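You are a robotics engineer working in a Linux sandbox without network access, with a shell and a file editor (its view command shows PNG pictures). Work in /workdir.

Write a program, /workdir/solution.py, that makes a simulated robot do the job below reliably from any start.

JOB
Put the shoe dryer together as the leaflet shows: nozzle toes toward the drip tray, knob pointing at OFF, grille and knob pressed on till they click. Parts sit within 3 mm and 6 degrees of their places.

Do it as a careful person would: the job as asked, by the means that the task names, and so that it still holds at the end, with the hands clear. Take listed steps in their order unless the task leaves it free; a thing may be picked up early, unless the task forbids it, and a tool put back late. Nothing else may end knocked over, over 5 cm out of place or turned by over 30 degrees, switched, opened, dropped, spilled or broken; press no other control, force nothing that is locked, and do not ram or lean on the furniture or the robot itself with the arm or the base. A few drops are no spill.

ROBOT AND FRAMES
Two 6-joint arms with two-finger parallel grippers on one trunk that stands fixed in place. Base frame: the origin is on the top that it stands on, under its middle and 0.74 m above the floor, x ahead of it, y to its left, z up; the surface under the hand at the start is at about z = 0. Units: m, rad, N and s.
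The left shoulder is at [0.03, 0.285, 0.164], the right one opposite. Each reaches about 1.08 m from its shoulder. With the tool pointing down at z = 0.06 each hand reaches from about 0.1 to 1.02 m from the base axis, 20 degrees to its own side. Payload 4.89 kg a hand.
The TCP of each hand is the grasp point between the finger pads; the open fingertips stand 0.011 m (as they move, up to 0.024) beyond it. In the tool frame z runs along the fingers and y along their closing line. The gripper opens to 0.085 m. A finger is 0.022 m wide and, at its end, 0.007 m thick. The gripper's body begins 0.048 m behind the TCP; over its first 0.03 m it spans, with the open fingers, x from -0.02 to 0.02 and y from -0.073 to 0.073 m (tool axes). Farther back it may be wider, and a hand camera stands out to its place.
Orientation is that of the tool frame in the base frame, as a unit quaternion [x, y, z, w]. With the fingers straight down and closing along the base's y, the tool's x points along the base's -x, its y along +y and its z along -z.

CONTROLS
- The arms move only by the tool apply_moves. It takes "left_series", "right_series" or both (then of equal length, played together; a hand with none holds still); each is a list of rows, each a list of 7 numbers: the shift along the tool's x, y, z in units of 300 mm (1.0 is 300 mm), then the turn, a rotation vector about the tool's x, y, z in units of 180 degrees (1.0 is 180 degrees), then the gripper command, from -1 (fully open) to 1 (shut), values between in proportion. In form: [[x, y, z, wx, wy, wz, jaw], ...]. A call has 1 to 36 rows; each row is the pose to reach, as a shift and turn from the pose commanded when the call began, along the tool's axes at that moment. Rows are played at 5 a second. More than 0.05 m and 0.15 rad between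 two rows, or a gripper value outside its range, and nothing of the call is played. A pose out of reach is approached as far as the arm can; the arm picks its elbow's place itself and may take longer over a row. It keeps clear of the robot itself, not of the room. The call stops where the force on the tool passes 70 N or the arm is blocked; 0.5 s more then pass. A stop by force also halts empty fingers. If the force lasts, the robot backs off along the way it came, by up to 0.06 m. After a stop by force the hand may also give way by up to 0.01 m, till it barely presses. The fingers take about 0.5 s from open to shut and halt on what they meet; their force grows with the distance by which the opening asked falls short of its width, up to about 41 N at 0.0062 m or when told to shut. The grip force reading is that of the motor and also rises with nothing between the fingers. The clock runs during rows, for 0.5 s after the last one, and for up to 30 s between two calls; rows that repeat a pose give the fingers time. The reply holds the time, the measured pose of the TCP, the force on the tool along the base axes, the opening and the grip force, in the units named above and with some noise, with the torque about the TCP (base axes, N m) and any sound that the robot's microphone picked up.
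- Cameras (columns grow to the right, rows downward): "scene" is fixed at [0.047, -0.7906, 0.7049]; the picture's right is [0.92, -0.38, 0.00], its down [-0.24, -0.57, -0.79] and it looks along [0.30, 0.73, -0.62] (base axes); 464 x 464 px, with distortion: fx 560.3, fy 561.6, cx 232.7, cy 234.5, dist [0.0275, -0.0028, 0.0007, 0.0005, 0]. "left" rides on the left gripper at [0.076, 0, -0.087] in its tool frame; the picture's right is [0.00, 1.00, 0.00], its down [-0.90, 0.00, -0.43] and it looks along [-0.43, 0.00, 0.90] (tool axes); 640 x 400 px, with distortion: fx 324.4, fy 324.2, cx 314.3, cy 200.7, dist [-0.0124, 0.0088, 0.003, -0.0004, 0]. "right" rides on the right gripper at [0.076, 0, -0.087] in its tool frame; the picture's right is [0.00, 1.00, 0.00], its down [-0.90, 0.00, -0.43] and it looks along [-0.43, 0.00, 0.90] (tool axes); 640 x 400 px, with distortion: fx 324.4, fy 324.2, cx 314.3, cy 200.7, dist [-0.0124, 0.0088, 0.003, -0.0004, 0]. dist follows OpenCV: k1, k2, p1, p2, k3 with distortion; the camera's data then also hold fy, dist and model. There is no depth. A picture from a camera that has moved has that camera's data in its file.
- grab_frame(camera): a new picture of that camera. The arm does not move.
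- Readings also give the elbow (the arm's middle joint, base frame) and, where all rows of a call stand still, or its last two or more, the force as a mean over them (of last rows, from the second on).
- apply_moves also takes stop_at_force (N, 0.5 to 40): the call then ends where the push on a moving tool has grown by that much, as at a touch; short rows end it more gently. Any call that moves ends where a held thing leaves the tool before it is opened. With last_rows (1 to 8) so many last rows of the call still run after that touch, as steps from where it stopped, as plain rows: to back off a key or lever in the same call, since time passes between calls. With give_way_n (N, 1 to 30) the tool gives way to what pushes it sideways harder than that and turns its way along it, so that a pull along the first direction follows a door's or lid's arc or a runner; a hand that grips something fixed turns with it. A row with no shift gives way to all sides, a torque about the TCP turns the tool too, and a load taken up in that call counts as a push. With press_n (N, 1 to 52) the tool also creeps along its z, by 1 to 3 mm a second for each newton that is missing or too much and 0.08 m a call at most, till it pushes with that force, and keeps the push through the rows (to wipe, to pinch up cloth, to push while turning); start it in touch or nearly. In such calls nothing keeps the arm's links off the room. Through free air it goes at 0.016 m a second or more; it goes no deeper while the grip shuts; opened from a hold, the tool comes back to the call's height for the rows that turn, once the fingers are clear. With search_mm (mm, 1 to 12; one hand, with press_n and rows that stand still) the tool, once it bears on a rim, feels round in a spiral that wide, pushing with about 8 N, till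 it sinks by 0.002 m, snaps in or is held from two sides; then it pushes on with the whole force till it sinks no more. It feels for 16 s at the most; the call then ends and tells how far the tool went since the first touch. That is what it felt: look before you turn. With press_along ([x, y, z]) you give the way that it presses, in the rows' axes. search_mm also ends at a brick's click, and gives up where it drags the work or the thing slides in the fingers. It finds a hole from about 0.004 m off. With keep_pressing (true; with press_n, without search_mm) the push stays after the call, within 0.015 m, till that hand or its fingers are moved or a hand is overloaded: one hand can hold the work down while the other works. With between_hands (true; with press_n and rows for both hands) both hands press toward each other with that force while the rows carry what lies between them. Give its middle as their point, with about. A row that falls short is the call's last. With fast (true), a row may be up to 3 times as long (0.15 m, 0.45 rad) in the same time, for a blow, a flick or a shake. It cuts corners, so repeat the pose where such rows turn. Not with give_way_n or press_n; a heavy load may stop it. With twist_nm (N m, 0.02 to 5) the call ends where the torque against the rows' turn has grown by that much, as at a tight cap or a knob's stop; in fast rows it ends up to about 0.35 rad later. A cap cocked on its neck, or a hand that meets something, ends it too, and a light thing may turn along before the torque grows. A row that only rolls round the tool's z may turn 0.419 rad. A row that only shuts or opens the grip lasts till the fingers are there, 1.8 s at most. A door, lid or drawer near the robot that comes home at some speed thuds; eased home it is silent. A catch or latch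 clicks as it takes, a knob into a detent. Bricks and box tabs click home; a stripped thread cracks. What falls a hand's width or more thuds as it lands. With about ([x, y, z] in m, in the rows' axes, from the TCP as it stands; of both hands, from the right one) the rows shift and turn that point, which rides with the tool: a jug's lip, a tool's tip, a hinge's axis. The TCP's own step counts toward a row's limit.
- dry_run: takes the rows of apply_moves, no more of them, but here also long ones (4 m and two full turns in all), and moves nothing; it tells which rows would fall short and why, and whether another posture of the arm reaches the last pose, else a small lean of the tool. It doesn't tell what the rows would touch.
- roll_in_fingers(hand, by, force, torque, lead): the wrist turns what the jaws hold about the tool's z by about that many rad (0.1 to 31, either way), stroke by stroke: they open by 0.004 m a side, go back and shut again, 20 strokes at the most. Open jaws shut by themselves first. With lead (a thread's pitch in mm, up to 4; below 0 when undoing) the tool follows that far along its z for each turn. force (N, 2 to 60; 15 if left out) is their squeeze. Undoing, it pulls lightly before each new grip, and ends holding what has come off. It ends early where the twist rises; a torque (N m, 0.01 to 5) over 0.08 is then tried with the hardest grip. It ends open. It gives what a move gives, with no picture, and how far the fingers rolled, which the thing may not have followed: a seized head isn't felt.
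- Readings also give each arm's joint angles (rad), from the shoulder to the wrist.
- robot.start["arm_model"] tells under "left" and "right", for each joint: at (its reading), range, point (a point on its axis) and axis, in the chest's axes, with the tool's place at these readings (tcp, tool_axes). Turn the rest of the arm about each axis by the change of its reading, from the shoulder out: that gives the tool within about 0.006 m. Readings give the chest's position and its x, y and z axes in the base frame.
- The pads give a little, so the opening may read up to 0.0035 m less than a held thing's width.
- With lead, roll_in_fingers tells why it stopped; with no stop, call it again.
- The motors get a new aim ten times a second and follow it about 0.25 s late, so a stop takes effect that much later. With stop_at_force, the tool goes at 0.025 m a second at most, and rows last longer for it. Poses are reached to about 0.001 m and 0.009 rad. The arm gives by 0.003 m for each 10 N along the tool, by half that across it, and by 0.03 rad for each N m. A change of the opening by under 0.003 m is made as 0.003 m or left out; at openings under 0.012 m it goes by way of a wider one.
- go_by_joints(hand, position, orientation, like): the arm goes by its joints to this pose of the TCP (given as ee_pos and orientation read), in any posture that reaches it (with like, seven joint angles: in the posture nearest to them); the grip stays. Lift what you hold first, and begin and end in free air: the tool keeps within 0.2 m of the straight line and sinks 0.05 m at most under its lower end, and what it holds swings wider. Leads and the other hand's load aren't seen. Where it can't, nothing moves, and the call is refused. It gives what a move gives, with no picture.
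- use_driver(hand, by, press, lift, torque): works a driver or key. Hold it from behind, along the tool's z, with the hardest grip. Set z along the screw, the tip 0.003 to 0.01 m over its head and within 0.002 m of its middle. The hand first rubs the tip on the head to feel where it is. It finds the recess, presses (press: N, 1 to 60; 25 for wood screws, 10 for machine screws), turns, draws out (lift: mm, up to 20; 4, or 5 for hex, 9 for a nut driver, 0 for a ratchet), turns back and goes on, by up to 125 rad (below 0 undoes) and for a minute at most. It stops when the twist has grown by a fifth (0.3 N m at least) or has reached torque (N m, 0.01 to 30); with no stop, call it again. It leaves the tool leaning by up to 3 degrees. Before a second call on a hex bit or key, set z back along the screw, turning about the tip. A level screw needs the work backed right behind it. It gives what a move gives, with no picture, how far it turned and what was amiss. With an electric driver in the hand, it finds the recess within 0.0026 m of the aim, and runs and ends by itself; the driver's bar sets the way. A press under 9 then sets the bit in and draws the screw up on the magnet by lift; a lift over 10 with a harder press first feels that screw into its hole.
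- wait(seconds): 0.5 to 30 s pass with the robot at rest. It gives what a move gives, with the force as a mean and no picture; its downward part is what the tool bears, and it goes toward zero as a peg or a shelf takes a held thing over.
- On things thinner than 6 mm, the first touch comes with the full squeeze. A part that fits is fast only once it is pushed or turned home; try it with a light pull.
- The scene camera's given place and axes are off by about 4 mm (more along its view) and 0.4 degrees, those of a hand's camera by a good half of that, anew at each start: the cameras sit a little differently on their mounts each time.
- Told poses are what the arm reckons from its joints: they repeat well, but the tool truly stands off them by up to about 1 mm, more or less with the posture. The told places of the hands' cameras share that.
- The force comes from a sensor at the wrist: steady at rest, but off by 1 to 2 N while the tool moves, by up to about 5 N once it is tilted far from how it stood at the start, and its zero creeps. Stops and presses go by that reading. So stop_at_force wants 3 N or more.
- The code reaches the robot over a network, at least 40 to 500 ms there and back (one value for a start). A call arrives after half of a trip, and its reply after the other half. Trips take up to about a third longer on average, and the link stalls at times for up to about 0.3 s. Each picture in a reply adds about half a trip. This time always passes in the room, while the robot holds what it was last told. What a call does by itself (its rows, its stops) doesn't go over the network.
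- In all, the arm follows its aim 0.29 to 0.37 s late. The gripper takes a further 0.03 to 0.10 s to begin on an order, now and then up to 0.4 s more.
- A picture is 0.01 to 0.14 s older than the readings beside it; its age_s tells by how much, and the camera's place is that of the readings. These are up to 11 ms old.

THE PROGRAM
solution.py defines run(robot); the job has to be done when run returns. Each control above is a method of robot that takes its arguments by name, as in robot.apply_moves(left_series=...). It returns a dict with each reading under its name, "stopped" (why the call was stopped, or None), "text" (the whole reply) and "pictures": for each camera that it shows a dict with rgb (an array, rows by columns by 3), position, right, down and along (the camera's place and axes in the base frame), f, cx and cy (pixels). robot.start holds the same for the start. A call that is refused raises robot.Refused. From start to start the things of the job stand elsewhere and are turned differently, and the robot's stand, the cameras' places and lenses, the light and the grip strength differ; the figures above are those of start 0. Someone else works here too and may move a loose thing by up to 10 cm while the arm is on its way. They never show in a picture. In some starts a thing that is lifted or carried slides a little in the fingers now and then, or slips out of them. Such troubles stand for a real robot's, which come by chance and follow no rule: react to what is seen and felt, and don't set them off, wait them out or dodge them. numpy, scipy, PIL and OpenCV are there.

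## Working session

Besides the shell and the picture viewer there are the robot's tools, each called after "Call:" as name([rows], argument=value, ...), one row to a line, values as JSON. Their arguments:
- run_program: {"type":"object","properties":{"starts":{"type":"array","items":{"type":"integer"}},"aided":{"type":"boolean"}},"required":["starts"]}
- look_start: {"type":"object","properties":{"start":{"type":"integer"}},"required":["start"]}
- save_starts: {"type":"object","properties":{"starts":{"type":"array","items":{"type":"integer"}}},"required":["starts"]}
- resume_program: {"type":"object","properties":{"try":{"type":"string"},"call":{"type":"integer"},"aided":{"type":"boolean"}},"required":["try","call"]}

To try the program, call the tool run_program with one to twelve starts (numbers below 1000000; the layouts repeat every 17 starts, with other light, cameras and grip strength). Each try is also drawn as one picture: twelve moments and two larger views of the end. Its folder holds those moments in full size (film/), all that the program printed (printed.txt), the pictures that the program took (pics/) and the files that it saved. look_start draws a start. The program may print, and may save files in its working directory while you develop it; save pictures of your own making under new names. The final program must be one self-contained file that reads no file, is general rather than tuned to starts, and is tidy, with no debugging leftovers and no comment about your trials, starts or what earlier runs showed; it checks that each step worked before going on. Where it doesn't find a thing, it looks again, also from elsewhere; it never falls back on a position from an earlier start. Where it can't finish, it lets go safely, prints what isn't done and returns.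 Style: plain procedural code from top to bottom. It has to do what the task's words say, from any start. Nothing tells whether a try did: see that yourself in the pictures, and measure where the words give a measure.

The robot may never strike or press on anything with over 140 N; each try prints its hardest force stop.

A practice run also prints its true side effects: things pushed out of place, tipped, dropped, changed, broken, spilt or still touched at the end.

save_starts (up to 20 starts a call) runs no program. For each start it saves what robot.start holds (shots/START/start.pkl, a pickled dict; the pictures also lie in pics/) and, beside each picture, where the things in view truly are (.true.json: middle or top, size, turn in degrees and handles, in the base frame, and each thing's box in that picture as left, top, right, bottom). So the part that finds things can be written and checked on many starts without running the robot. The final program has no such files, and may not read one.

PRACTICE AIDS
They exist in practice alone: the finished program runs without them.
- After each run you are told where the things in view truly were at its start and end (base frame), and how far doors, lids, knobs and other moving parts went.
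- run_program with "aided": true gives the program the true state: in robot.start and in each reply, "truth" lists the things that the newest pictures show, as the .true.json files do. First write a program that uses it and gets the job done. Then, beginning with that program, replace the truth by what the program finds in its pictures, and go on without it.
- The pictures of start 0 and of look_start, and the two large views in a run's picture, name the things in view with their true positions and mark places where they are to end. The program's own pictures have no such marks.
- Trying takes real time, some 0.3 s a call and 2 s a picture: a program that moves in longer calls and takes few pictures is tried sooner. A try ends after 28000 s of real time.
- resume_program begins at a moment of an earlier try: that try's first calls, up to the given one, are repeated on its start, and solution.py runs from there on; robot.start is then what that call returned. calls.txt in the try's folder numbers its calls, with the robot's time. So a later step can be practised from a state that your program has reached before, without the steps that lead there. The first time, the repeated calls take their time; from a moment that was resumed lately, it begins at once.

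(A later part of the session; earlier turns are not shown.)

```bash
cd /workdir; cat dev/p3_things.py dev/p4_find.py
```

```text
# ---------------------------------------------------------------- the things

def slanted_ring(back, front, half_x, rounding):
    """A cross-section of the nozzle between a point (y, z) on its back and one on its front."""
    (y, z), (dy, dz) = np.add(back, front) / 2, np.subtract(back, front)
    half_y = np.hypot(dy, dz) / 2
    section = ring(half_x, half_y, 0, min(rounding, half_y - 1e-4), facets=3)
    return carry(shift(0, y, z) @ turn("x", np.degrees(np.arctan2(dz, dy))), section)


NOZZLE_RINGS = [ring(0.018, 0.026, z, 0.0097, facets=3) for z in (0, 0.024)] + [
    slanted_ring(row[:2], row[2:4], *row[4:]) for row in 0.001 * np.array([
        (20.75, 44.35, -25.1, 41.8, 19.6, 11.4), (12.0, 65.0, -28.85, 55.6, 20.2, 13.3),
        (-2.1, 82.1, -32.5, 67.3, 20.8, 12.1), (-17.6, 93.1, -40.2, 74.9, 19.4, 10.9),
        (-33.25, 97.9, -46.55, 79.7, 18.2, 9.0), (-42.9, 98.1, -51.1, 84.2, 14.5, 7.2),
        (-50.0, 96.5, -54.2, 87.25, 9.75, 4.6)])]
NOZZLE_SOLIDS = [(lower, upper, "blue", False) for lower, upper in zip(NOZZLE_RINGS, NOZZLE_RINGS[1:])]

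TRAY_SOLIDS = [(ring(0.1297, 0.0223, 0, 0.005), ring(0.13, 0.0223, 0.0208, 0.005), "blue", False)]
SOCKET = ring(0.0153, 0.0233, -0.0001, 0.007)[::-1]
LEAFLET_FACE = shift(0, -0.0964, 0.0065) @ turn("x", 60) @ shift(y=0.1495)

MODELS = {
    "leaflet": build_model([(*(carry(LEAFLET_FACE, ring(0.2097, 0.1495, z)) for z in (-0.005, 0)), "light", False)]),
    "leaflet foot": build_model([prism(ring(0.2097, 0.02, 0, y=-0.077), 0.005, "light")]),
    "body": build_model(
        [prism(ring(0.1598, 0.0598, 0.0045, 0.0118), 0.0594, "pale"), prism(ring(0.148, 0.0325, 0.002, y=-0.0875), 0.0244, "pale")]
        + [prism(ring(0.0145, 0.0225, 0.06, 0.0062, x=x), 0.077, "dark") for x in (0.12, -0.12)],
        [(ring(0.00736, 0.0354, 0.0595, x=-0.07), "dark"), (circle(0.0359, 0.0595), "dark")]),
    "filter": build_model([prism(ring(0.00695, 0.0347, 0), 0.0535, "green", True)]),
    "wheel": build_model([prism(circle(0.032, 0), 0.0029, "red"), prism(circle(0.008, 0.0029, facets=20), 0.0266, "any", True)]),
    "knob": build_model([prism(circle(0.0153, 0, facets=28), 0.0182, "dark")],
                        [(ring(0.0016, 0.007, 0.0197, y=0.008), "light"), (circle(0.0044, -0.0001, facets=12)[::-1], "dark")]),
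    "grille": build_model(
        [prism(circle(0.035, 0), 0.005, "dark"), prism(circle(0.0409, 0.005), 0.0097, "dark"),
         prism(circle(0.0091, 0.0097, facets=20), 0.023, "any")], [(circle(0.0328, 0.0098), "any"), (circle(0.0328, -0.0001)[::-1], "any")]),
    "tray": build_model(TRAY_SOLIDS),
    "tube": build_model(
        [prism(ring(0.018, 0.026, 0, 0.0099), 0.075, "slate", True), prism(ring(0.01465, 0.0226, 0.075, 0.0062), 0.0908, "slate"),
         (ring(0.01465, 0.0226, 0.0908, 0.0062), ring(0.0124, 0.0202, 0.095, 0.0041), "slate", False)],
        [(ring(0.01185, 0.0199, 0.0951, 0.0036), "dark"), (SOCKET, "dark")]),
    "nozzle": build_model(NOZZLE_SOLIDS, [(SOCKET, "dark")]),
}

# From as near as the fingers, the nozzle's vents show too.
NEAR_MODELS = dict(MODELS, nozzle=build_model(NOZZLE_SOLIDS, [
    (carry(shift(0, y, z) @ turn("x", -slope), ring(0.0102, 0.0011, 0)), "dark") for y, z, slope in (
        (0.0152, 0.0574, 65), (0.0095, 0.0681, 55), (0.0022, 0.0768, 48), (-0.0058, 0.0848, 38), (-0.0153, 0.0912, 28), (-0.025, 0.0956, 18))]))

# A part that has tumbled may lie against any background, and the tray's open top has to be told from its bottom.
TUMBLED_MODELS = {kind: {**model, "any tone": 0.5} for kind, model in dict(
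    MODELS, tray=build_model(TRAY_SOLIDS, [(ring(0.1278, 0.0201, 0.0209, 0.003), "any")])).items()}

POINTER = build_model([prism(ring(0.0016, 0.007, 0.0196, y=0.008), 0.0197, "light")])

# For each kind: its colour class, the turn after which it looks the same (0 if it is round),
# and the directions in its own frame that point up when it rests on the table, upright first.
KINDS = {
    "body": ("grey", 360, [(0, 0, 1)]),
    "leaflet": ("not table", 360, [(0, 0, 1)]),
    "leaflet foot": ("not table", 360, [(0, 0, 1)]),
    "tray": ("blue", 180, [(0, 0, 1), (0, 1, 0), (0, 0, -1)]),
    "nozzle": ("blue", 360, [(0, 0, 1), (1, 0, 0.03), (-1, 0, 0.03), (0, 0.952, 0.306), (0, -0.695, -0.72), (0, -0.92, -0.39)]),
    "wheel": ("red", 0, [(0, 0, 1), (0.48, 0, -0.88)]),
    "filter": ("green", 180, [(0, 0, 1), (1, 0, 0), (0, 1, 0)]),
    "grille": ("dark", 0, [(0, 0, 1), (0.39, 0, -0.92)]),
    "tube": ("dark", 180, [(0, 0, 1), (1, 0, 0), (0, 1, 0), (0, 0, -1)]),
    "knob": ("dark", 0, [(0, 0, 1), (1, 0, 0), (0, 0, -1)]),
}


def resting(kind, up):
    """The pose of a thing that rests on the table with its middle over the origin."""
    pose = np.eye(4)
    pose[:3, :3] = Rotation.align_vectors([UP], [unit(np.array(up, float))])[0].as_matrix()
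    corners = carry(pose, MODELS[kind]["corners"])
    return shift(*-(corners.min(0) + corners.max(0))[:2] / 2, 0 if up[2] == 1 else -corners[:, 2].min()) @ pose


def model_distance(kind, pose, points):
    """About how far the points lie outside the thing; below zero inside it."""
    hulls = MODELS[kind]["hulls"]
    local = carry(inverse(pose), points)
    return np.min([(local @ hull[:, :3].T - hull[:, 3]).max(-1) for hull in hulls], 0)


def middle(thing):
    return carry(thing["pose"], MODELS[thing["kind"]]["middle"])


def is_upright(pose):
    return pose[2, 2] > 0.98


def stands_on_table(pose):
    return pose[2, 2] > 0.9995 and abs(pose[2, 3]) < 0.002

# ---------------------------------------------------------------- finding things

CELL = 0.005
LAYERS = np.array([0.003, 0.009, 0.018, 0.034, 0.052, 0.072, 0.09])
VOXELS = np.stack(np.meshgrid(LAYERS, np.arange(-0.08, 0.8, CELL), np.arange(-0.72, 0.72, CELL), indexing="ij"), -1)[..., [1, 2, 0]]
COLOURS = ("grey", "dark", "blue", "red", "green", "not table")
STANDING = (0.006, 0.006, 1e-6, 1e-6, 1e-6, 0.2)
LYING = (0.006, 0.006, 0.0003, 0.01, 0.01, 0.2)
FREE = (0.006, 0.006, 0.006, 0.25, 0.25, 0.25)


def ramp(values, low, high):
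    return np.clip((values - low) / (high - low), 0, 1)


def colour_classes(view):
    """How well each pixel fits each colour class, judged against the colour of the table top."""
    if "classes" not in view:
        logs = np.log(view["image"] + 8)
        tints = logs @ np.array([[1 / 3, -1, -0.5], [1 / 3, 0, 1], [1 / 3, 1, -0.5]], np.float32)
        ground = VOXELS[0, 8:118:2, 49:249:2].reshape(-1, 3)
        ground = ground[in_sight(view, ground)]
        if len(ground) > 200 or view["hand"] not in state["table tint"]:
            top = sample(tints, project(view, ground)[0][None])[0]
            top = top[np.abs(top[:, 2] - np.median(top[:, 2])) < 0.06]
            state["table tint"][view["hand"]] = np.median(top[top[:, 1] < np.percentile(top[:, 1], 20) + 0.06], 0)
        bright, blue, green = np.moveaxis(tints - state["table tint"][view["hand"]], -1, 0)
        plain = ramp(blue, 0.55, 0.45) * ramp(np.abs(green), 0.17, 0.11)
        grey = plain * np.maximum(ramp(blue, 0.06, 0.13), ramp(bright, -0.65, -0.95))
        dark = grey * ramp(bright, 0.05, -0.25)
        view["classes"] = np.stack([
            grey, dark, ramp(blue, 0.42, 0.58), ramp(green, -0.13, -0.22) * ramp(blue, 0.1, -0.1),
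            np.maximum(ramp(green, 0.08, 0.2), 0.15 * dark), 1 - plain + grey], -1).astype(np.float16)
    return view["classes"]


def colours_at(views, points, others=()):
    """The mean fit to each colour class of the pixels on which the points show, and in how many views they show."""
    total, count = np.zeros((len(points), len(COLOURS)), np.float32), np.zeros(len(points), np.float32)
    for view in views:
        seen = np.flatnonzero(in_sight(view, points, others))
        u, v = np.round(project(view, points[seen])[0]).astype(int).T
        total[seen] += colour_classes(view)[v, u]
        count[seen] += 1
    return total / (count[:, None] + 0.2), count


def measure_table(views, others):
    """Sets the limits of the work space at the dark gaps along the table's edges, where these show."""
    for name, way, first, margin in (("left wall", (0, 1), 0.48, 0.003), ("far wall", (1, 0), 0.6, 0.003),
                                     ("right edge", (0, -1), 0.42, 0.0)):
        across = np.arange(first, first + 0.3, 0.002)
        along = np.arange(-0.1, 0.68, 0.01) if way[1] else np.arange(-0.5, 0.55, 0.01)
        points = across[:, None, None] * np.r_[way, 0] + along[:, None] * np.abs(np.r_[way[::-1], 0])
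        drops, seen = 0, 0
        for view in views:
            shown = in_sight(view, points.reshape(-1, 3), others).reshape(points.shape[:2])
            shown = shown[:-3] & shown[3:]
            light = np.log(sample(view["image"], project(view, points)[0]).mean(-1) + 8)
            drops, seen = drops + (shown * np.clip(light[:-3] - light[3:], -0.6, 0.6)).sum(1), seen + shown.sum(1)
        drops = drops / (seen + 15)
        if drops.max() > 0.15:
            state[name] = across[np.argmax(drops > 0.75 * drops.max())] + 0.003 + margin


def colour_votes(views, others, beyond=0.0):
    """For each colour class, its share in the views of each voxel over the table, or so far beyond its free edge."""
    x, y = VOXELS[..., 0], VOXELS[..., 1]
    inside = (x < state["far wall"]) & (y < state["left wall"]) & (y > -state["right edge"] - beyond)
    votes = np.zeros(inside.shape + (len(COLOURS) + 1,), np.float32)
    colours, count = colours_at(views, VOXELS[inside], others)
    votes[inside] = np.c_[colours, 0.3 + 0.7 * (count > 0)]
    return {name: np.ascontiguousarray(votes[..., k]) for k, name in enumerate(COLOURS + ("seen",))}


def likely_poses(votes, kind, up):
    """(score, pose) wherever the thing's colour fills its shape and ends around it."""
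    colour, period, _ = KINDS[kind]
    rest = resting(kind, up)
    size = np.linalg.norm(MODELS[kind]["half"])
    cells = np.arange(-int(size / CELL) - 4, int(size / CELL) + 5) * CELL
    points = np.stack(np.meshgrid(LAYERS, cells, cells, indexing="ij"), -1)[..., [1, 2, 0]]
    yaws = np.arange(0, (period if abs(up[2]) == 1 else 360) or 1, 6 if size > 0.1 else 15)
    scores = []
    for yaw in yaws:
        distance = model_distance(kind, turn("z", yaw) @ rest, points)
        inside = distance < 0.001
        around = (distance > 0.005) & (distance < 0.017) & inside.any((1, 2))[:, None, None]
        around = np.float32(0.6 * around / around.sum())
        pairs = [*zip(votes[colour], np.float32(inside / inside.sum()) - around), (votes["seen"][0], around.sum(0))]
        scores.append(sum(cv2.filter2D(layer, -1, kernel, borderType=cv2.BORDER_CONSTANT)
                          for layer, kernel in pairs if kernel.any()) - 0.6)
    scores = np.array(scores)
    peaks = (scores == maximum_filter(scores, (3, 7, 7), mode="wrap")) & (scores > 0.15)
    return [(scores[k, i, j], shift(*VOXELS[0, i, j, :2]) @ turn("z", yaws[k]) @ rest) for k, i, j in np.argwhere(peaks)]


def aim_pointer(views, pose, others):
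    """The knob's pose, turned about its axis so that its pointer lies along the light line on its top."""
    angles = np.arange(0, 360, 4)
    line = [(0, y, 0.0197) for y in (0.005, 0.008, 0.011)]
    points = np.array([carry(pose @ turn("z", angle), line) for angle in angles])
    light = np.zeros(len(angles))
    for view in views:
        if in_sight(view, points.reshape(-1, 3), others).all() and unit(carry(inverse(pose), camera_pose(view)[:3, 3]))[2] > 0.2:
            values = np.log(sample(view["image"], project(view, points)[0]).mean(-1) + 8).mean(1)
            light += (values - np.median(values)) / np.linalg.norm(camera_pose(view)[:3, 3] - pose[:3, 3]) ** 2
    pose = pose @ turn("z", angles[np.argmax(light)])
    fit = fit_model(views, POINTER, pose, (0.001, 0.001, 1e-6, 1e-6, 1e-6, 0.2), others, (5, 3, 3))
    return pose @ turn("z", heading(inverse(pose) @ fit["pose"]) * (fit["support"] > 0.7))


def fit_thing(views, kind, pose, others, spans=(10, 6, 3), spread=None):
    """Fits a thing near the pose; the result's worth also counts whether the thing's colour fills its outline."""
    spread = spread or (STANDING if stands_on_table(pose) else LYING)
    model = (TUMBLED_MODELS if spread in (LYING, FREE) else MODELS)[kind]
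    views = [view for view in views if in_sight(view, carry(pose, model["corners"][::3])).any()]
    fit = fit_model(views, model, pose, spread, others, spans)
    if kind == "knob" and pose[2, 2] > -0.6:
        fit = fit_model(views, model, aim_pointer(views, fit["pose"], others), (*spread[:5], 1e-6), others, (3, 3))
    core = np.concatenate([0.8 * corners[::2] + 0.2 * corners.mean(0) for corners in model["rings"]])
    colours, count = colours_at(views, carry(fit["pose"], core), others)
    filled = colours[:, COLOURS.index(KINDS[kind][0])] @ count / max(count.sum(), 1)
    fit["worth"] = fit["support"] * ramp(filled, 0.08, 0.25) * ramp(fit["seen"], 0.15, 0.55)
    fit["worth"] *= ramp(carry(fit["pose"], model["corners"])[:, 2].min(), -0.02, -0.006)
    fit["evidence"] = (2 * fit["worth"] - 1) * sum(len(found["good"]) for found in fit["each"] if found)
    return fit


def overlaps(thing, things):
    core = np.concatenate([0.6 * corners[::2] + 0.4 * corners.mean(0) for corners in MODELS[thing["kind"]]["rings"]])
    core = np.r_[carry(thing["pose"], core), [middle(thing)]]
    return (any(model_distance(other["kind"], other["pose"], core).min() < -0.001 for other in things)
            or any(block_distance(fixture, core).min() < -0.008 for fixture in FIXTURES))


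def best_fit(views, kind, pose, others, thorough):
    """The best of several fits that start at and around the pose."""
    best = fit_thing(views, kind, pose, others)
    if thorough or 0.2 < best["worth"] < 0.7:
        steps = (0, -0.014, 0.014) if thorough else (0,)
        yaws = ((0, -0.45, 0.45, -0.9, 0.9) if thorough else (0, -0.45, 0.45)) if KINDS[kind][1] or not is_upright(pose) else (0,)
        starts = [nudged(pose, np.array([x, y, 0, 0, 0, yaw])) for x in steps for y in steps for yaw in yaws]
        best = max([best] + [fit_thing(views, kind, start, others, (16, 10, 6, 3)) for start in starts], key=lambda fit: fit["worth"])
    if 0.2 < best["worth"] < 0.85:
        starts = [shift(x, y) @ best["pose"] for x, y in ((0.006, 0), (-0.006, 0), (0, 0.006), (0, -0.006))]
        best = max([best] + [fit_thing(views, kind, start, others, (6, 4, 3)) for start in starts], key=lambda fit: fit["worth"])
    return {"kind": kind, "pose": best["pose"], "worth": best["worth"]}


def detect(views, votes, kind, wanted, known, least):
    """Up to the wanted number of things of a kind, besides the known things.

    Upright ones are tried first, then toppled ones, then the best hints once more and thoroughly.
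    """
    found, fits, ups = [], [], KINDS[kind][2]
    hints = {up: likely_poses(votes, kind, up) for up in ups[:1]}
    for tried, most, enough, thorough in ((ups[:1], 5 + 3 * wanted, max(least, 0.8), False),
                                          (ups[1:], 1 + 3 * wanted + 2 * len(ups), least, False), (ups, 1 + wanted, least, True)):
        hints.update({up: likely_poses(votes, kind, up) for up in tried if up not in hints})
        for _, pose in sorted((hint for up in tried for hint in hints[up]), key=lambda hint: -hint[0]):
            if most and len(found) < wanted and not overlaps({"kind": kind, "pose": pose}, known + found):
                most -= 1
                fits.append(best_fit(views, kind, pose, known + found, thorough))
                if fits[-1]["worth"] > 0.88 and not overlaps(fits[-1], known + found):
                    found.append(fits[-1])
        for fit in sorted(fits, key=lambda fit: -fit["worth"]):
            if len(found) < wanted and fit["worth"] > enough and not overlaps(fit, known + found):
                found.append(fit)
        if len(found) == wanted:
            break
    return found


def discounted(view, kind, known):
    """The view, with little weight left to the pixels that owe the colour of this kind to one of the known things."""
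    colour, classes = KINDS[kind][0], colour_classes(view).copy()
    mask = np.zeros(classes.shape[:2], np.uint8)
    for thing in known:
        model = MODELS[thing["kind"]]
        alike = KINDS[thing["kind"]][0] in (colour, "not table")
        for patch in model["rings"] if alike else model["dark patches"] if kind == "filter" or colour == "dark" else ():
            pixels, depths = project(view, carry(thing["pose"], patch))
            if depths.min() > 0.02:
                cv2.fillConvexPoly(mask, cv2.convexHull(np.round(pixels).astype(np.int32)), 1)
    classes[cv2.dilate(mask, np.ones((7, 7), np.uint8)) > 0] *= 0.3
    return dict(view, classes=classes)


def tumbled_hints(views, kind, spots, others):
    """Poses in any attitude in which the thing's colour fills its shape and ends around it, climbed to from the spots."""
    model, random = MODELS[kind], np.random.default_rng(len(views))
    cloud = random.uniform(-1, 1, (4000, 3)) * (model["half"] + 0.013)
    distance = model_distance(kind, shift(*-model["middle"]), cloud)
    probes = np.r_[cloud[distance < 0.001][:60], cloud[(distance > 0.004) & (distance < 0.013)][:90]]

    def score(turns, places):
        points = probes @ np.swapaxes(turns, 1, 2) + places[:, None]
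        colours = colours_at(views, points.reshape(-1, 3), others)[0][:, COLOURS.index(KINDS[kind][0])].reshape(len(places), -1)
        return (colours * (points[..., 2] > -0.002))[:, :60].mean(1) - 0.7 * colours[:, 60:].mean(1)

    places = spots[random.integers(len(spots), size=1500)]
    turns = Rotation.from_quat(random.normal(size=(len(places), 4))).as_matrix()
    scores = score(turns, places)
    for count, step, rounds in ((360, 1.0, 6), (150, 0.6, 14), (60, 0.3, 25), (24, 0, 0)):
        chosen = []
        for k in np.argsort(-scores):
            gaps = np.linalg.norm(places[chosen] - places[k], axis=1)
            along, aside = turns[chosen, :, 2] @ turns[k, :, 2], turns[chosen, :, 0] @ turns[k, :, 0]
            alike = (gaps < 0.01) & (along > 0.94) & ((np.abs(aside) > 0.9) | (KINDS[kind][1] == 0))
            if len(chosen) < count and (gaps < 0.035).sum() < count / 2 and not alike.any():
                chosen.append(k)
        turns, places, scores = turns[chosen], places[chosen], scores[chosen]
        for _ in range(rounds):
            jog = step * random.normal(size=(len(places), 6)) * random.choice([0.4, 1.0], (len(places), 1))
            new_turns = Rotation.from_rotvec(0.3 * jog[:, 3:]).as_matrix() @ turns
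            new_places = places + np.einsum("nij,nj->ni", turns, jog[:, :3] * (0.005 + 0.2 * model["half"]))
            new_scores = score(new_turns, new_places)
            better = new_scores > scores
            turns[better], places[better], scores[better] = new_turns[better], new_places[better], new_scores[better]
    poses = np.tile(np.eye(4), (len(places), 1, 1))
    poses[:, :3, :3], poses[:, :3, 3] = turns, places - turns @ model["middle"]
    return poses[scores > 0.1]


def fit_tumbled(views, kind, starts, others, patience):
    """The best fit in any attitude: from the starts, then from the better fits turned over, laid to rest or jogged."""
    centre, ups, random = shift(*MODELS[kind]["middle"]), KINDS[kind][2], np.random.default_rng(0)
    fits = [fit_thing(views, kind, start, others, (12, 6, 3), FREE) for start in starts]
    for attempt in range(patience):
        fits.sort(key=lambda fit: -fit["evidence"] if fit["worth"] > 0.7 else -fit["worth"])
        if attempt > 60 and fits[0]["worth"] > 0.82:
            break
        pose = fits[int(random.exponential(2 + attempt / 40)) % len(fits)]["pose"] @ centre
        jog = random.normal(size=6) * [0.004, 0.004, 0.009, 0.06, 0.06, 0.06]
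        if attempt % 3 == 0:
            pose = pose @ turn("xy"[attempt % 2], random.choice([0, 45, -45, 90, -90, 180, 180])) @ turn("z", 45 * random.integers(8))
        elif attempt % 3 == 1:
            up = ups[random.integers(len(ups)) if attempt % 2 else 0]
            pose[:3, :3] = (turn("z", random.uniform(0, 360)) @ resting(kind, up))[:3, :3]
        else:
            jog[3:] *= 5
        fits.append(fit_thing(views, kind, nudged(pose, jog) @ inverse(centre), others, (20, 12, 6, 3), FREE))
    return fits[0]


def levelled(kind, pose):
    """The pose made level about the thing's middle, either way up, and set on the table if it is close to it."""
    centre = shift(*MODELS[kind]["middle"])
    lean = Rotation.align_vectors([UP * np.sign(pose[2, 2])], [pose[:3, 2]])[0].as_rotvec()
    pose = nudged(pose @ centre, np.r_[0, 0, 0, lean]) @ inverse(centre)
    low = carry(pose, MODELS[kind]["corners"])[:, 2].min()
    return shift(z=-low * (low < 0.006)) @ pose


def detect_closely(views, kind, near, known):
    """The part that close views show near the given pose, whichever way it lies."""
    views = [discounted(view, kind, known) for view in views]
    centre = shift(*MODELS[kind]["middle"])
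    spots = (near @ centre)[:3, 3] + np.random.default_rng(0).normal(size=(200, 3)) * 0.01
    fit = fit_tumbled(views, kind, [near, *tumbled_hints(views, kind, spots, known)], known, 500)
    pose = fit["pose"]
    if kind == "filter" and pose[2, 2] < 0:
        pose = pose @ centre @ turn("y", 180) @ inverse(centre)
    if abs(pose[2, 2]) > (0.96 if kind == "knob" else 0.998):
        pose = fit_thing(views, kind, levelled(kind, pose), known, (4, 3), STANDING)["pose"]
    return {"kind": kind, "pose": pose, "worth": fit["worth"]}


def detect_roughly(views, kind, known, barren):
    """The likeliest pose of a part that may lie any way and anywhere, except at the barren places; or None."""
    views = [discounted(view, kind, known) for view in views]
    votes = colour_votes(views, known, 0.06)[KINDS[kind][0]]
    blobs = gaussian_filter(votes, (0.6, 1.6, 1.6)) - 0.7 * gaussian_filter(votes, (0, 6, 6))
    for place in barren:
        blobs[np.linalg.norm(VOXELS[..., :2] - place[:2], axis=-1) < 0.04] = 0
    hints = tumbled_hints(views, kind, VOXELS.reshape(-1, 3)[np.argsort(-blobs.ravel())[:1500]], known)
    hints = [pose for pose in hints if all(np.linalg.norm(carry(pose, MODELS[kind]["middle"]) - place) > 0.03 for place in barren)]
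    fit = hints and fit_tumbled(views, kind, hints, known, 150)
    return fit["pose"] if fit and fit["worth"] > 0.45 else None


def detect_leaflet(views, body, least):
    """The leaflet, if the views show it, found by the straight foot of its board."""
    hints = sorted(likely_poses(colour_votes(views, [body]), "leaflet foot", (0, 0, 1)), key=lambda hint: -hint[0])
    fits = [fit_thing(views, "leaflet", pose @ shift(x), [body]) for _, pose in hints[:8] for x in np.arange(-0.04, 0.05, 0.02)]
    found = [{"kind": "leaflet", "pose": fit["pose"], "worth": fit["support"] * ramp(fit["seen"], 0.1, 0.25)} for fit in fits]
    return sorted((one for one in found if one["worth"] > least), key=lambda one: -one["worth"])[:1]


# ---------------------------------------------------------------- calibrating the hand cameras

PAD_FRAME = np.array([[0, 0, 1, 0], [0, -1, 0, 0], [1, 0, 0, 0], [0, 0, 0, 1.0]])
PADS = build_model([prism(ring(0.0171, 0.0025, 0.0112, x=-0.0094, y=y), 0.0113, "pale") for y in (0.0467, -0.0467)])


def fit_pads(views):
    """A view of the open fingers against a blurred background, and the pads' pose as it shows them."""
    still = dict(views[0], image=np.median([view["image"] for view in views], 0))
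    starts = [still["tool"] @ shift(x, y, z) @ PAD_FRAME for x in (-0.003, 0, 0.003) for y in (-0.003, 0, 0.003)
              for z in (-0.003, 0, 0.003)]
    fits = [fit_model([still], PADS, start, [0.003] * 3 + [0.006] * 3, None, (8, 4, 3)) for start in starts]
    return still, max(fits, key=lambda fit: fit["support"])["pose"]


def calibrate(hand, views, body, others):
    """Corrects the camera's place on the hand, from views of the body and of the open finger pads.

    Gives the body's pose as this camera now sees it, and how well the views agree with it.
    """
    still, pads = fit_pads(views)
    pads = inverse(camera_pose(still)) @ pads
    for spans in ((12, 7, 4, 3), (4, 3)):
        mount = state["mount"][hand]
        normal = np.diag(1 / np.square([0.003] * 3 + [0.005] * 3 + [0.01, 0.01, 0.03]))
        pull = -normal @ np.r_[difference(mount, state["told mount"][hand]), 0, 0, 0]
        sightings = [(view, body, fit_model([view], MODELS["body"], body, [0.004] * 3 + [0.015] * 3, others, spans),
                      [4e-4, 4e-4, 5e-4, 0.004, 0.004, 0.001]) for view in views]
        sightings.append((still, still["tool"] @ PAD_FRAME,
                          fit_model([still], PADS, camera_pose(still) @ pads, [0.003] * 3 + [0.006] * 3, None, (3, 3)),
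                          [1e-4] * 3 + [0.008] * 3))
        for view, pose, fit, noise in sightings:
            if fit["support"] > 0.65 and fit["seen"] > 0.4:
                axes, lever = view["tool"][:3, :3], pose[:3, 3] - camera_pose(view)[:3, 3]
                slope = np.zeros((6, 9))
                slope[:3, :3] = slope[3:, 3:6] = -axes
                slope[:3, 3:6] = -np.cross(axes.T, lever).T
                slope[[0, 1, 5], [6, 7, 8]] = view is not still
                weight = np.linalg.inv(np.linalg.inv(fit["information"] + np.eye(6)) + np.diag(np.square(noise)))
                normal += slope.T @ weight @ slope
                pull += slope.T @ weight @ difference(fit["pose"], pose)
        step = np.linalg.solve(normal, pull)
        state["mount"][hand] = nudged(mount, step[:6])
        body = nudged(body, np.array([step[6], step[7], 0, 0, 0, step[8]]))
    return body, fit_model(views, MODELS["body"], body, STANDING, others, (3,))["support"]
```

```bash
cd /workdir; cat dev/p1_arm.py
```

```text
"""Assembles the shoe dryer as its leaflet shows.

The hand cameras find the table's walls, the leaflet, the dryer body and the loose parts by
fitting shape models to the pictures. Each part is then gripped by whichever arm gets at it,
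measured in the fingers, lined up with its place, pushed home by feel and checked by sight.
Lengths are in metres. A pose is a 4 x 4 matrix, in the base frame unless it is said otherwise.
"""
import cv2
import numpy as np
from scipy.ndimage import gaussian_filter, maximum_filter
from scipy.spatial.transform import Rotation

HANDS = ("left", "right")
OTHER = {"left": "right", "right": "left"}
MIRROR = {"left": np.array([1.0, 1.0, 1.0]), "right": np.array([1.0, -1.0, 1.0])}
UP = np.array([0.0, 0.0, 1.0])
FULL_OPEN = 0.085

state = {}


class Trouble(Exception):
    """A step did not go as it should."""


# ---------------------------------------------------------------- poses

def shift(x=0.0, y=0.0, z=0.0):
    pose = np.eye(4)
    pose[:3, 3] = x, y, z
    return pose


def turn(axis, degrees):
    pose = np.eye(4)
    pose[:3, :3] = Rotation.from_euler(axis, degrees, degrees=True).as_matrix()
    return pose


def inverse(pose):
    return np.linalg.inv(pose)


def carry(pose, points):
    return np.asarray(points) @ pose[:3, :3].T + pose[:3, 3]


def nudged(pose, step):
    """The pose shifted by step[:3] and turned about its own origin by the rotation vector step[3:]."""
    new = pose.copy()
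    new[:3, :3] = Rotation.from_rotvec(step[3:]).as_matrix() @ pose[:3, :3]
    new[:3, 3] += step[:3]
    return new


def difference(pose, reference):
    """The step with which nudged() takes the reference to the pose."""
    spin = Rotation.from_matrix(pose[:3, :3] @ reference[:3, :3].T).as_rotvec()
    return np.r_[pose[:3, 3] - reference[:3, 3], spin]


def heading(pose):
    return np.degrees(np.arctan2(pose[1, 0], pose[0, 0]))


def unit(vectors):
    return vectors / np.maximum(np.linalg.norm(vectors, axis=-1, keepdims=True), 1e-12)


DOWN = turn("y", 180)


# ---------------------------------------------------------------- the arms

ARM_ROOT = np.array([0.06, 0.42, 0.164])
UPPER_ARM, FOREARM, SIDE_STEP, WRIST, HAND_LENGTH = 0.425, 0.392, 0.134, 0.1, 0.242
JOINT_LOW = np.array([-2.9, -1.6, 0.15, -1.1, 0.35, -3.0])
JOINT_HIGH = np.array([2.9, 1.9, 2.82, 4.7, 2.79, 3.0])
LINK_RADII = np.repeat([0.068, 0.051, 0.068, 0.045, 0.048], [3, 8, 4, 8, 10])
SHOULDER_BALLS, FOREARM_BALLS, WRIST_BALLS = slice(0, 11), slice(15, 21), slice(23, 33)


def arm_shape(hand, joints):
    """Tool poses, and the middles of the balls that wrap the links, for rows of joint angles."""
    q = np.atleast_2d(joints)
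    zero = np.zeros(len(q))
    ahead = np.stack([np.cos(q[:, 0]), -np.sin(q[:, 0]), zero], 1)
    aside = np.stack([np.sin(q[:, 0]), np.cos(q[:, 0]), zero], 1)
    pitch = q[:, 1] + q[:, 2] - q[:, 3]

    def way(angle):
        return np.sin(angle)[:, None] * ahead + np.cos(angle)[:, None] * UP

    def along(origin, direction, lengths):
        return origin[:, None] + direction[:, None] * np.array(lengths)[:, None]

    upper, fore, neck = way(q[:, 1]), way(q[:, 1] + q[:, 2]), way(pitch + np.pi / 2)
    axes = np.stack([ahead, aside, zero[:, None] + UP], 2)
    axes = axes @ Rotation.from_euler("YXZ", np.c_[pitch, q[:, 4] - np.pi / 2, q[:, 5]]).as_matrix() @ DOWN[:3, :3]
    root = zero[:, None] + ARM_ROOT
    elbow = root + UPPER_ARM * upper
    wrist = elbow + FOREARM * fore
    head = wrist - SIDE_STEP * aside + WRIST * neck
    balls = np.concatenate([
        along(root, -aside, [0.08, 0.12, 0.155]),
        along(root - 0.138 * aside, upper, np.linspace(0.06, 0.365, 8)),
        along(elbow, -aside, [0.015, 0.06, 0.11, 0.155]),
        along(elbow - 0.007 * aside, fore, np.linspace(0.06, 0.35, 8)),
        along(wrist, aside, [0.018, -0.03, -0.075]),
        along(wrist - SIDE_STEP * aside, neck, [-0.025, 0.015, 0.055]),
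        along(head, axes[:, :, 2], [-0.025, 0.015, 0.055, 0.095])], 1)
    mirror = MIRROR[hand]
    tools = np.tile(np.eye(4), (len(q), 1, 1))
    tools[:, :3, :3] = axes * mirror * mirror[:, None]
    tools[:, :3, 3] = (head + HAND_LENGTH * axes[:, :, 2]) * mirror
    return tools, balls * mirror


def joints_for(hand, tools):
    """Joint angles, elbow up, for tool poses; a row is NaN where its pose is out of reach."""
    tools = np.asarray(tools).reshape(-1, 4, 4)
    mirror = MIRROR[hand]
    axes = tools[:, :3, :3] * mirror * mirror[:, None]
    head = tools[:, :3, 3] * mirror - HAND_LENGTH * axes[:, :, 2] - ARM_ROOT
    radius = np.hypot(head[:, 0], head[:, 1])
    with np.errstate(invalid="ignore"):
        pan = np.arctan2(head[:, 1], head[:, 0]) + np.arcsin(SIDE_STEP / np.maximum(radius, SIDE_STEP))
        local = Rotation.from_euler("z", -pan[:, None]).as_matrix() @ axes @ DOWN[:3, :3]
        pitch = np.arctan2(local[:, 0, 2], local[:, 2, 2])
        lean = -np.arcsin(np.clip(local[:, 1, 2], -1, 1))
        roll = np.arctan2(local[:, 1, 0], local[:, 1, 1])
        out = np.sqrt(radius ** 2 - SIDE_STEP ** 2) - WRIST * np.cos(pitch)
        high = head[:, 2] + WRIST * np.sin(pitch)
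        elbow = np.arccos((out ** 2 + high ** 2 - UPPER_ARM ** 2 - FOREARM ** 2) / (2 * UPPER_ARM * FOREARM))
        lift = np.arctan2(out, high) - np.arctan2(FOREARM * np.sin(elbow), UPPER_ARM + FOREARM * np.cos(elbow))
    q = np.stack([-pan, lift, elbow, lift + elbow - pitch, lean + np.pi / 2, roll], 1)
    q[~(np.all((q > JOINT_LOW) & (q < JOINT_HIGH), 1) & (radius > 0.17))] = np.nan
    return q


def tip_reach(opening):
    """How far the fingertips stand beyond the TCP at this opening."""
    return np.sqrt(0.05715 ** 2 - (opening / 2 - 0.0049) ** 2) - 0.032


def hand_balls(opening):
    """Balls (x, y, z, radius) that wrap the gripper and its camera, in the tool frame."""
    half, tip = opening / 2, tip_reach(opening)
    balls = [(0, 0, -0.125, 0.043), (0, 0, -0.098, 0.042), (0.055, 0, -0.113, 0.016)]
    for side in (1, -1):
        balls += [(0.084, 0.008 * side, -0.099, 0.026), (0, 0.016 * side, -0.068, 0.021),
                  (-0.044, 0.011 * side, -0.088, 0.018), (-0.044, 0.011 * side, -0.115, 0.018),
                  (0, side * (0.04 + 0.28 * half), -0.088, 0.021), (0, side * (0.025 + 0.7 * half), -0.064, 0.02)]
        for x in (-0.0072, 0.0, 0.0072):
            balls += [(x, side * (half + 0.0037), tip - back, 0.0039) for back in (0.0039, 0.011, 0.022)]
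        for x in (-0.004, 0.004):
            balls += [(x, side * (half + 0.009), tip - back, 0.006) for back in (0.012, 0.022, 0.033)]
            balls += [(2.5 * x, side * (half + out), tip - 0.05, 0.01) for out in (0.007, 0.022)]
    return np.array(balls)


def joints_now(hand):
    return np.delete(np.array(state["reading"][hand + "_joint angles"], float), 2)


def tool_now(hand):
    pose = shift(*state["reading"][hand + "_ee_pos"])
    pose[:3, :3] = Rotation.from_quat(state["reading"][hand + "_orientation"]).as_matrix()
    return pose


def opening_now(hand):
    return float(np.clip(state["reading"][hand + "_grip_width"], 0, FULL_OPEN))


def whole_arm(hand, joints=None):
    """All balls (x, y, z, radius) of an arm and its hand."""
    tools, links = arm_shape(hand, joints_now(hand) if joints is None else joints)
    grip = hand_balls(opening_now(hand))
    grip = grip[grip[:, 3] > 0.005]
    return np.r_[np.c_[links[0], LINK_RADII], np.c_[carry(tools[0], grip[:, :3]), grip[:, 3]]]


# ---------------------------------------------------------------- keeping clear

def block(pose, half_x, half_y, low, high, rounding=0.0, berth=0.0):
    """An obstacle: a prism with rounded corners, and the extra berth that it is given."""
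    return pose @ shift(z=(low + high) / 2), np.array([half_x, half_y, (high - low) / 2]), rounding, berth


FIXTURES = [block(shift(), 0.052, 0.052, 0, 0.09, 0.052, 0.008),
            block(shift(-0.02), 0.095, 0.026, 0.085, 0.12, 0.01, 0.008),
            block(shift(z=0.1) @ turn("y", -15), 0.026, 0.026, 0, 1.0, 0.026, 0.02)]
FIXTURES += [block(shift(0.06, y), radius, radius, 0, top, radius, 0.014)
             for y in (0.42, -0.42) for radius, top in ((0.076, 0.05), (0.064, 0.228))]
OWN_FOOT = {"left": (3, 4), "right": (5, 6)}


def block_distance(obstacle, points):
    pose, half, rounding, berth = obstacle
    over = np.abs((points - pose[:3, 3]) @ pose[:3, :3]) - half
    flat = over[..., :2] + rounding
    flat = np.linalg.norm(np.maximum(flat, 0), axis=-1) + np.minimum(flat.max(-1), 0) - rounding
    high = over[..., 2]
    return np.hypot(np.maximum(flat, 0), np.maximum(high, 0)) + np.minimum(np.maximum(flat, high), 0) - berth


def ball_distance(points, radii, balls):
    """For each row of points, the least gap between their balls and the given ones."""
    square = (points ** 2).sum(-1)[..., None] + (balls[..., None, :, :3] ** 2).sum(-1)
    square = square - 2 * points @ np.swapaxes(balls[..., :3], -1, -2)
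    return (np.sqrt(np.maximum(square, 0)) - radii[:, None] - balls[..., None, :, 3]).min((-1, -2))


def clearance(hand, joints, obstacles, opening, load=None, other_arm=None):
    """For each row of joint angles, the least room that the arm, the hand and its load have to spare."""
    joints = np.atleast_2d(joints)
    room = np.full(len(joints), -1.0)
    valid = ~np.isnan(joints).any(1)
    if not valid.any():
        return room
    tools, links = arm_shape(hand, joints[valid])
    grip = hand_balls(opening)
    grip[:, 3] += np.where(grip[:, 3] > 0.012, 0.003, 0.0)
    bare = len(LINK_RADII) + len(grip)
    if load is not None:
        grip = np.r_[grip, load]
    points = np.concatenate([links, grip[:, :3] @ np.swapaxes(tools[:, :3, :3], 1, 2) + tools[:, None, :3, 3]], 1)
    radii = np.r_[LINK_RADII + 0.006, grip[:, 3]]
    gaps = np.minimum(state["far wall"] - points[..., 0], state["left wall"] - points[..., 1]) - 0.004
    gaps = np.minimum(gaps, points[..., 1] + 0.95)
    gaps[:, :bare] = np.minimum(gaps[:, :bare], points[:, :bare, 2] + 0.002)
    for index, obstacle in enumerate(FIXTURES + obstacles):
        pose, half = obstacle[:2]
        near = ((points - pose[:3, 3]) ** 2).sum(-1) < (np.linalg.norm(half) + radii + 0.06) ** 2
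        near[:, :WRIST_BALLS.start if index in OWN_FOOT[hand] else 4] = False
        if near.any():
            gaps[near] = np.minimum(gaps[near], block_distance(obstacle, points[near]))
    gaps -= radii
    least = gaps.min(1)
    own = np.concatenate([links, np.broadcast_to(LINK_RADII[:, None], links.shape[:2] + (1,))], 2)
    coarse = np.flatnonzero((radii > 0.005) | (np.arange(len(radii)) >= bare))
    for first, balls in ((WRIST_BALLS.start, SHOULDER_BALLS), (WRIST_BALLS.stop, FOREARM_BALLS)):
        outer = coarse[coarse >= first]
        least = np.minimum(least, ball_distance(points[:, outer], radii[outer], own[:, balls]) - 0.016)
    if other_arm is not None:
        least = np.minimum(least, ball_distance(points[:, coarse], radii[coarse], other_arm) - 0.021)
    room[valid] = least
    return room


def joint_line(start, end):
    steps = np.abs(end - start) @ [0.7, 0.7, 0.5, 0.35, 0.3, 0.14] / 0.02
    return np.linspace(start, end, int(steps) + 2)


def tool_line(start, end, step=0.02):
    """Tool poses along the straight way between two poses, both ends included."""
    gap = difference(end, start)
    count = int(max(np.linalg.norm(gap[:3]), 0.3 * np.linalg.norm(gap[3:])) / step) + 1
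    return np.array([nudged(start, gap * k / count) for k in range(count + 1)])


def find_path(hand, start, goal, room_at, berth=0.015, tries=150):
    """Corners of a free way in joint space, or None. It keeps the berth, except close to tight ends."""
    ends = np.array([start, goal])
    end_room = np.minimum(room_at(ends), berth) - 0.002
    if end_room[1] < -0.003:
        return None

    def free(a, b):
        line = joint_line(a, b)
        away = np.abs(line[:, None] - ends) @ [0.7, 0.7, 0.5, 0.35, 0.3, 0.14]
        needed = np.minimum((end_room + 0.1 * np.maximum(away - 0.03, 0)).min(1), berth)
        heads = arm_shape(hand, line)[1][:, -4, :2] * MIRROR[hand][:2] - ARM_ROOT[:2]
        if np.linalg.norm(heads, axis=1).min() < 0.16:
            return False
        return all((room_at(line[k::3]) >= needed[k::3]).all() for k in range(min(3, len(line))))

    if free(start, goal):
        return [start, goal]
    tools = arm_shape(hand, ends)[0]
    trees = [[(start, None)], [(goal, None)]]
    random = np.random.default_rng(0)
    for attempt in range(tries):
        if attempt < 8:
            via = joints_for(hand, shift(z=0.06 * (attempt // 2 + 1)) @ tools[attempt % 2])[0]
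        else:
            mix = random.uniform()
            via = mix * start + (1 - mix) * goal
            jog = random.normal(size=6) * [0.1, 0.1, 0.08, 0.15, 0.15, 0.3] * random.choice([0.5, 1.0, 1.8])
            via = joints_for(hand, nudged(arm_shape(hand, via)[0][0], jog + [0, 0, 0.06, 0, 0, 0]))[0]
        if room_at(via)[0] < 0.5 * berth:
            continue
        joined = []
        for tree in trees:
            order = np.argsort([np.abs(node - via) @ [3, 3, 2, 1, 1, 0.5] for node, _ in tree])
            parent = next((k for k in order[:2] if free(tree[k][0], via)), None)
            if parent is not None:
                tree.append((via, parent))
                joined.append(tree)
        if len(joined) == 2:
            halves = []
            for tree in trees:
                halves.append([tree[-1]])
                while halves[-1][-1][1] is not None:
                    halves[-1].append(tree[halves[-1][-1][1]])
            corners = [node for node, _ in halves[0][::-1] + halves[1][1:]]
            path, at = [start], 0
            while at < len(corners) - 1:
                at = next(k for k in range(len(corners) - 1, at, -1) if k == at + 1 or free(corners[at], corners[k]))
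                path.append(corners[at])
            return path
    return None


# ---------------------------------------------------------------- moving

def rows_for(hand, poses, origin):
    """The robot's rows that lead from the origin through the poses."""
    steps = [inverse(origin) @ pose for pose in poses]
    return [np.r_[step[:3, 3] / 0.3, Rotation.from_matrix(step[:3, :3]).as_rotvec() / np.pi, state["jaw"][hand]].tolist()
            for step in steps]


def play(hand, poses, origin=None, **options):
    """Moves the tool through the poses, taken as steps from the origin (the measured pose if none is given)."""
    origin = tool_now(hand) if origin is None else origin
    for first in range(0, len(poses), 36):
        rows = rows_for(hand, poses[first:first + 36], origin)
        state["reading"] = state["robot"].apply_moves(**{hand + "_series": rows}, **options)
        if state["reading"]["stopped"]:
            break
        origin = poses[first + len(rows) - 1]
    return state["reading"]["stopped"]


def glide(hand, goal, step=0.035, **options):
    """Moves the tool straight to the goal; tells why it stopped short, if it did."""
    poses = list(tool_line(tool_now(hand), goal, step)[1:])
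    return play(hand, poses + ([] if options else poses[-1:]), **options)


def follow(hand, path):
    """Moves the arm along a way in joint space."""
    poses = []
    for start, end in zip(path, path[1:]):
        line = np.linspace(start, end, 60)
        tools = arm_shape(hand, line)[0]
        shifts = np.linalg.norm(np.diff(tools[:, :3, 3], axis=0), axis=1) / 0.04
        spins = Rotation.from_matrix(tools[1:, :3, :3] @ np.swapaxes(tools[:-1, :3, :3], 1, 2)).magnitude() / 0.135
        swings = np.abs(np.diff(line, axis=0)).max(1) / 0.16
        rows = np.r_[0, np.cumsum(np.max([shifts, spins, swings], 0) + 1e-9)]
        marks = np.interp(np.linspace(0, rows[-1], int(rows[-1]) + 2)[1:], rows, np.linspace(0, 1, 60))
        poses += list(arm_shape(hand, start + np.r_[marks, 1.0][:, None] * (end - start))[0])
    stopped = play(hand, poses, arm_shape(hand, path[0])[0][0])
    if stopped:
        raise Trouble(f"the {hand} arm was stopped on its way: {stopped}")
    if np.linalg.norm(tool_now(hand)[:3, 3] - poses[-1][:3, 3]) > 0.01:
        raise Trouble(f"the {hand} arm fell short of its aim")


def set_jaws(hand, opening):
    state["jaw"][hand] = float(np.clip(1 - 2 * opening / FULL_OPEN, -1, 1))
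    play(hand, [tool_now(hand)] * 2)


def model_joints(hand):
    """The joint angles at which the arm model gives the measured tool pose."""
    joints = joints_for(hand, tool_now(hand))[0]
    return joints if np.abs(joints - joints_now(hand)).max() < 0.05 else joints_now(hand)
```

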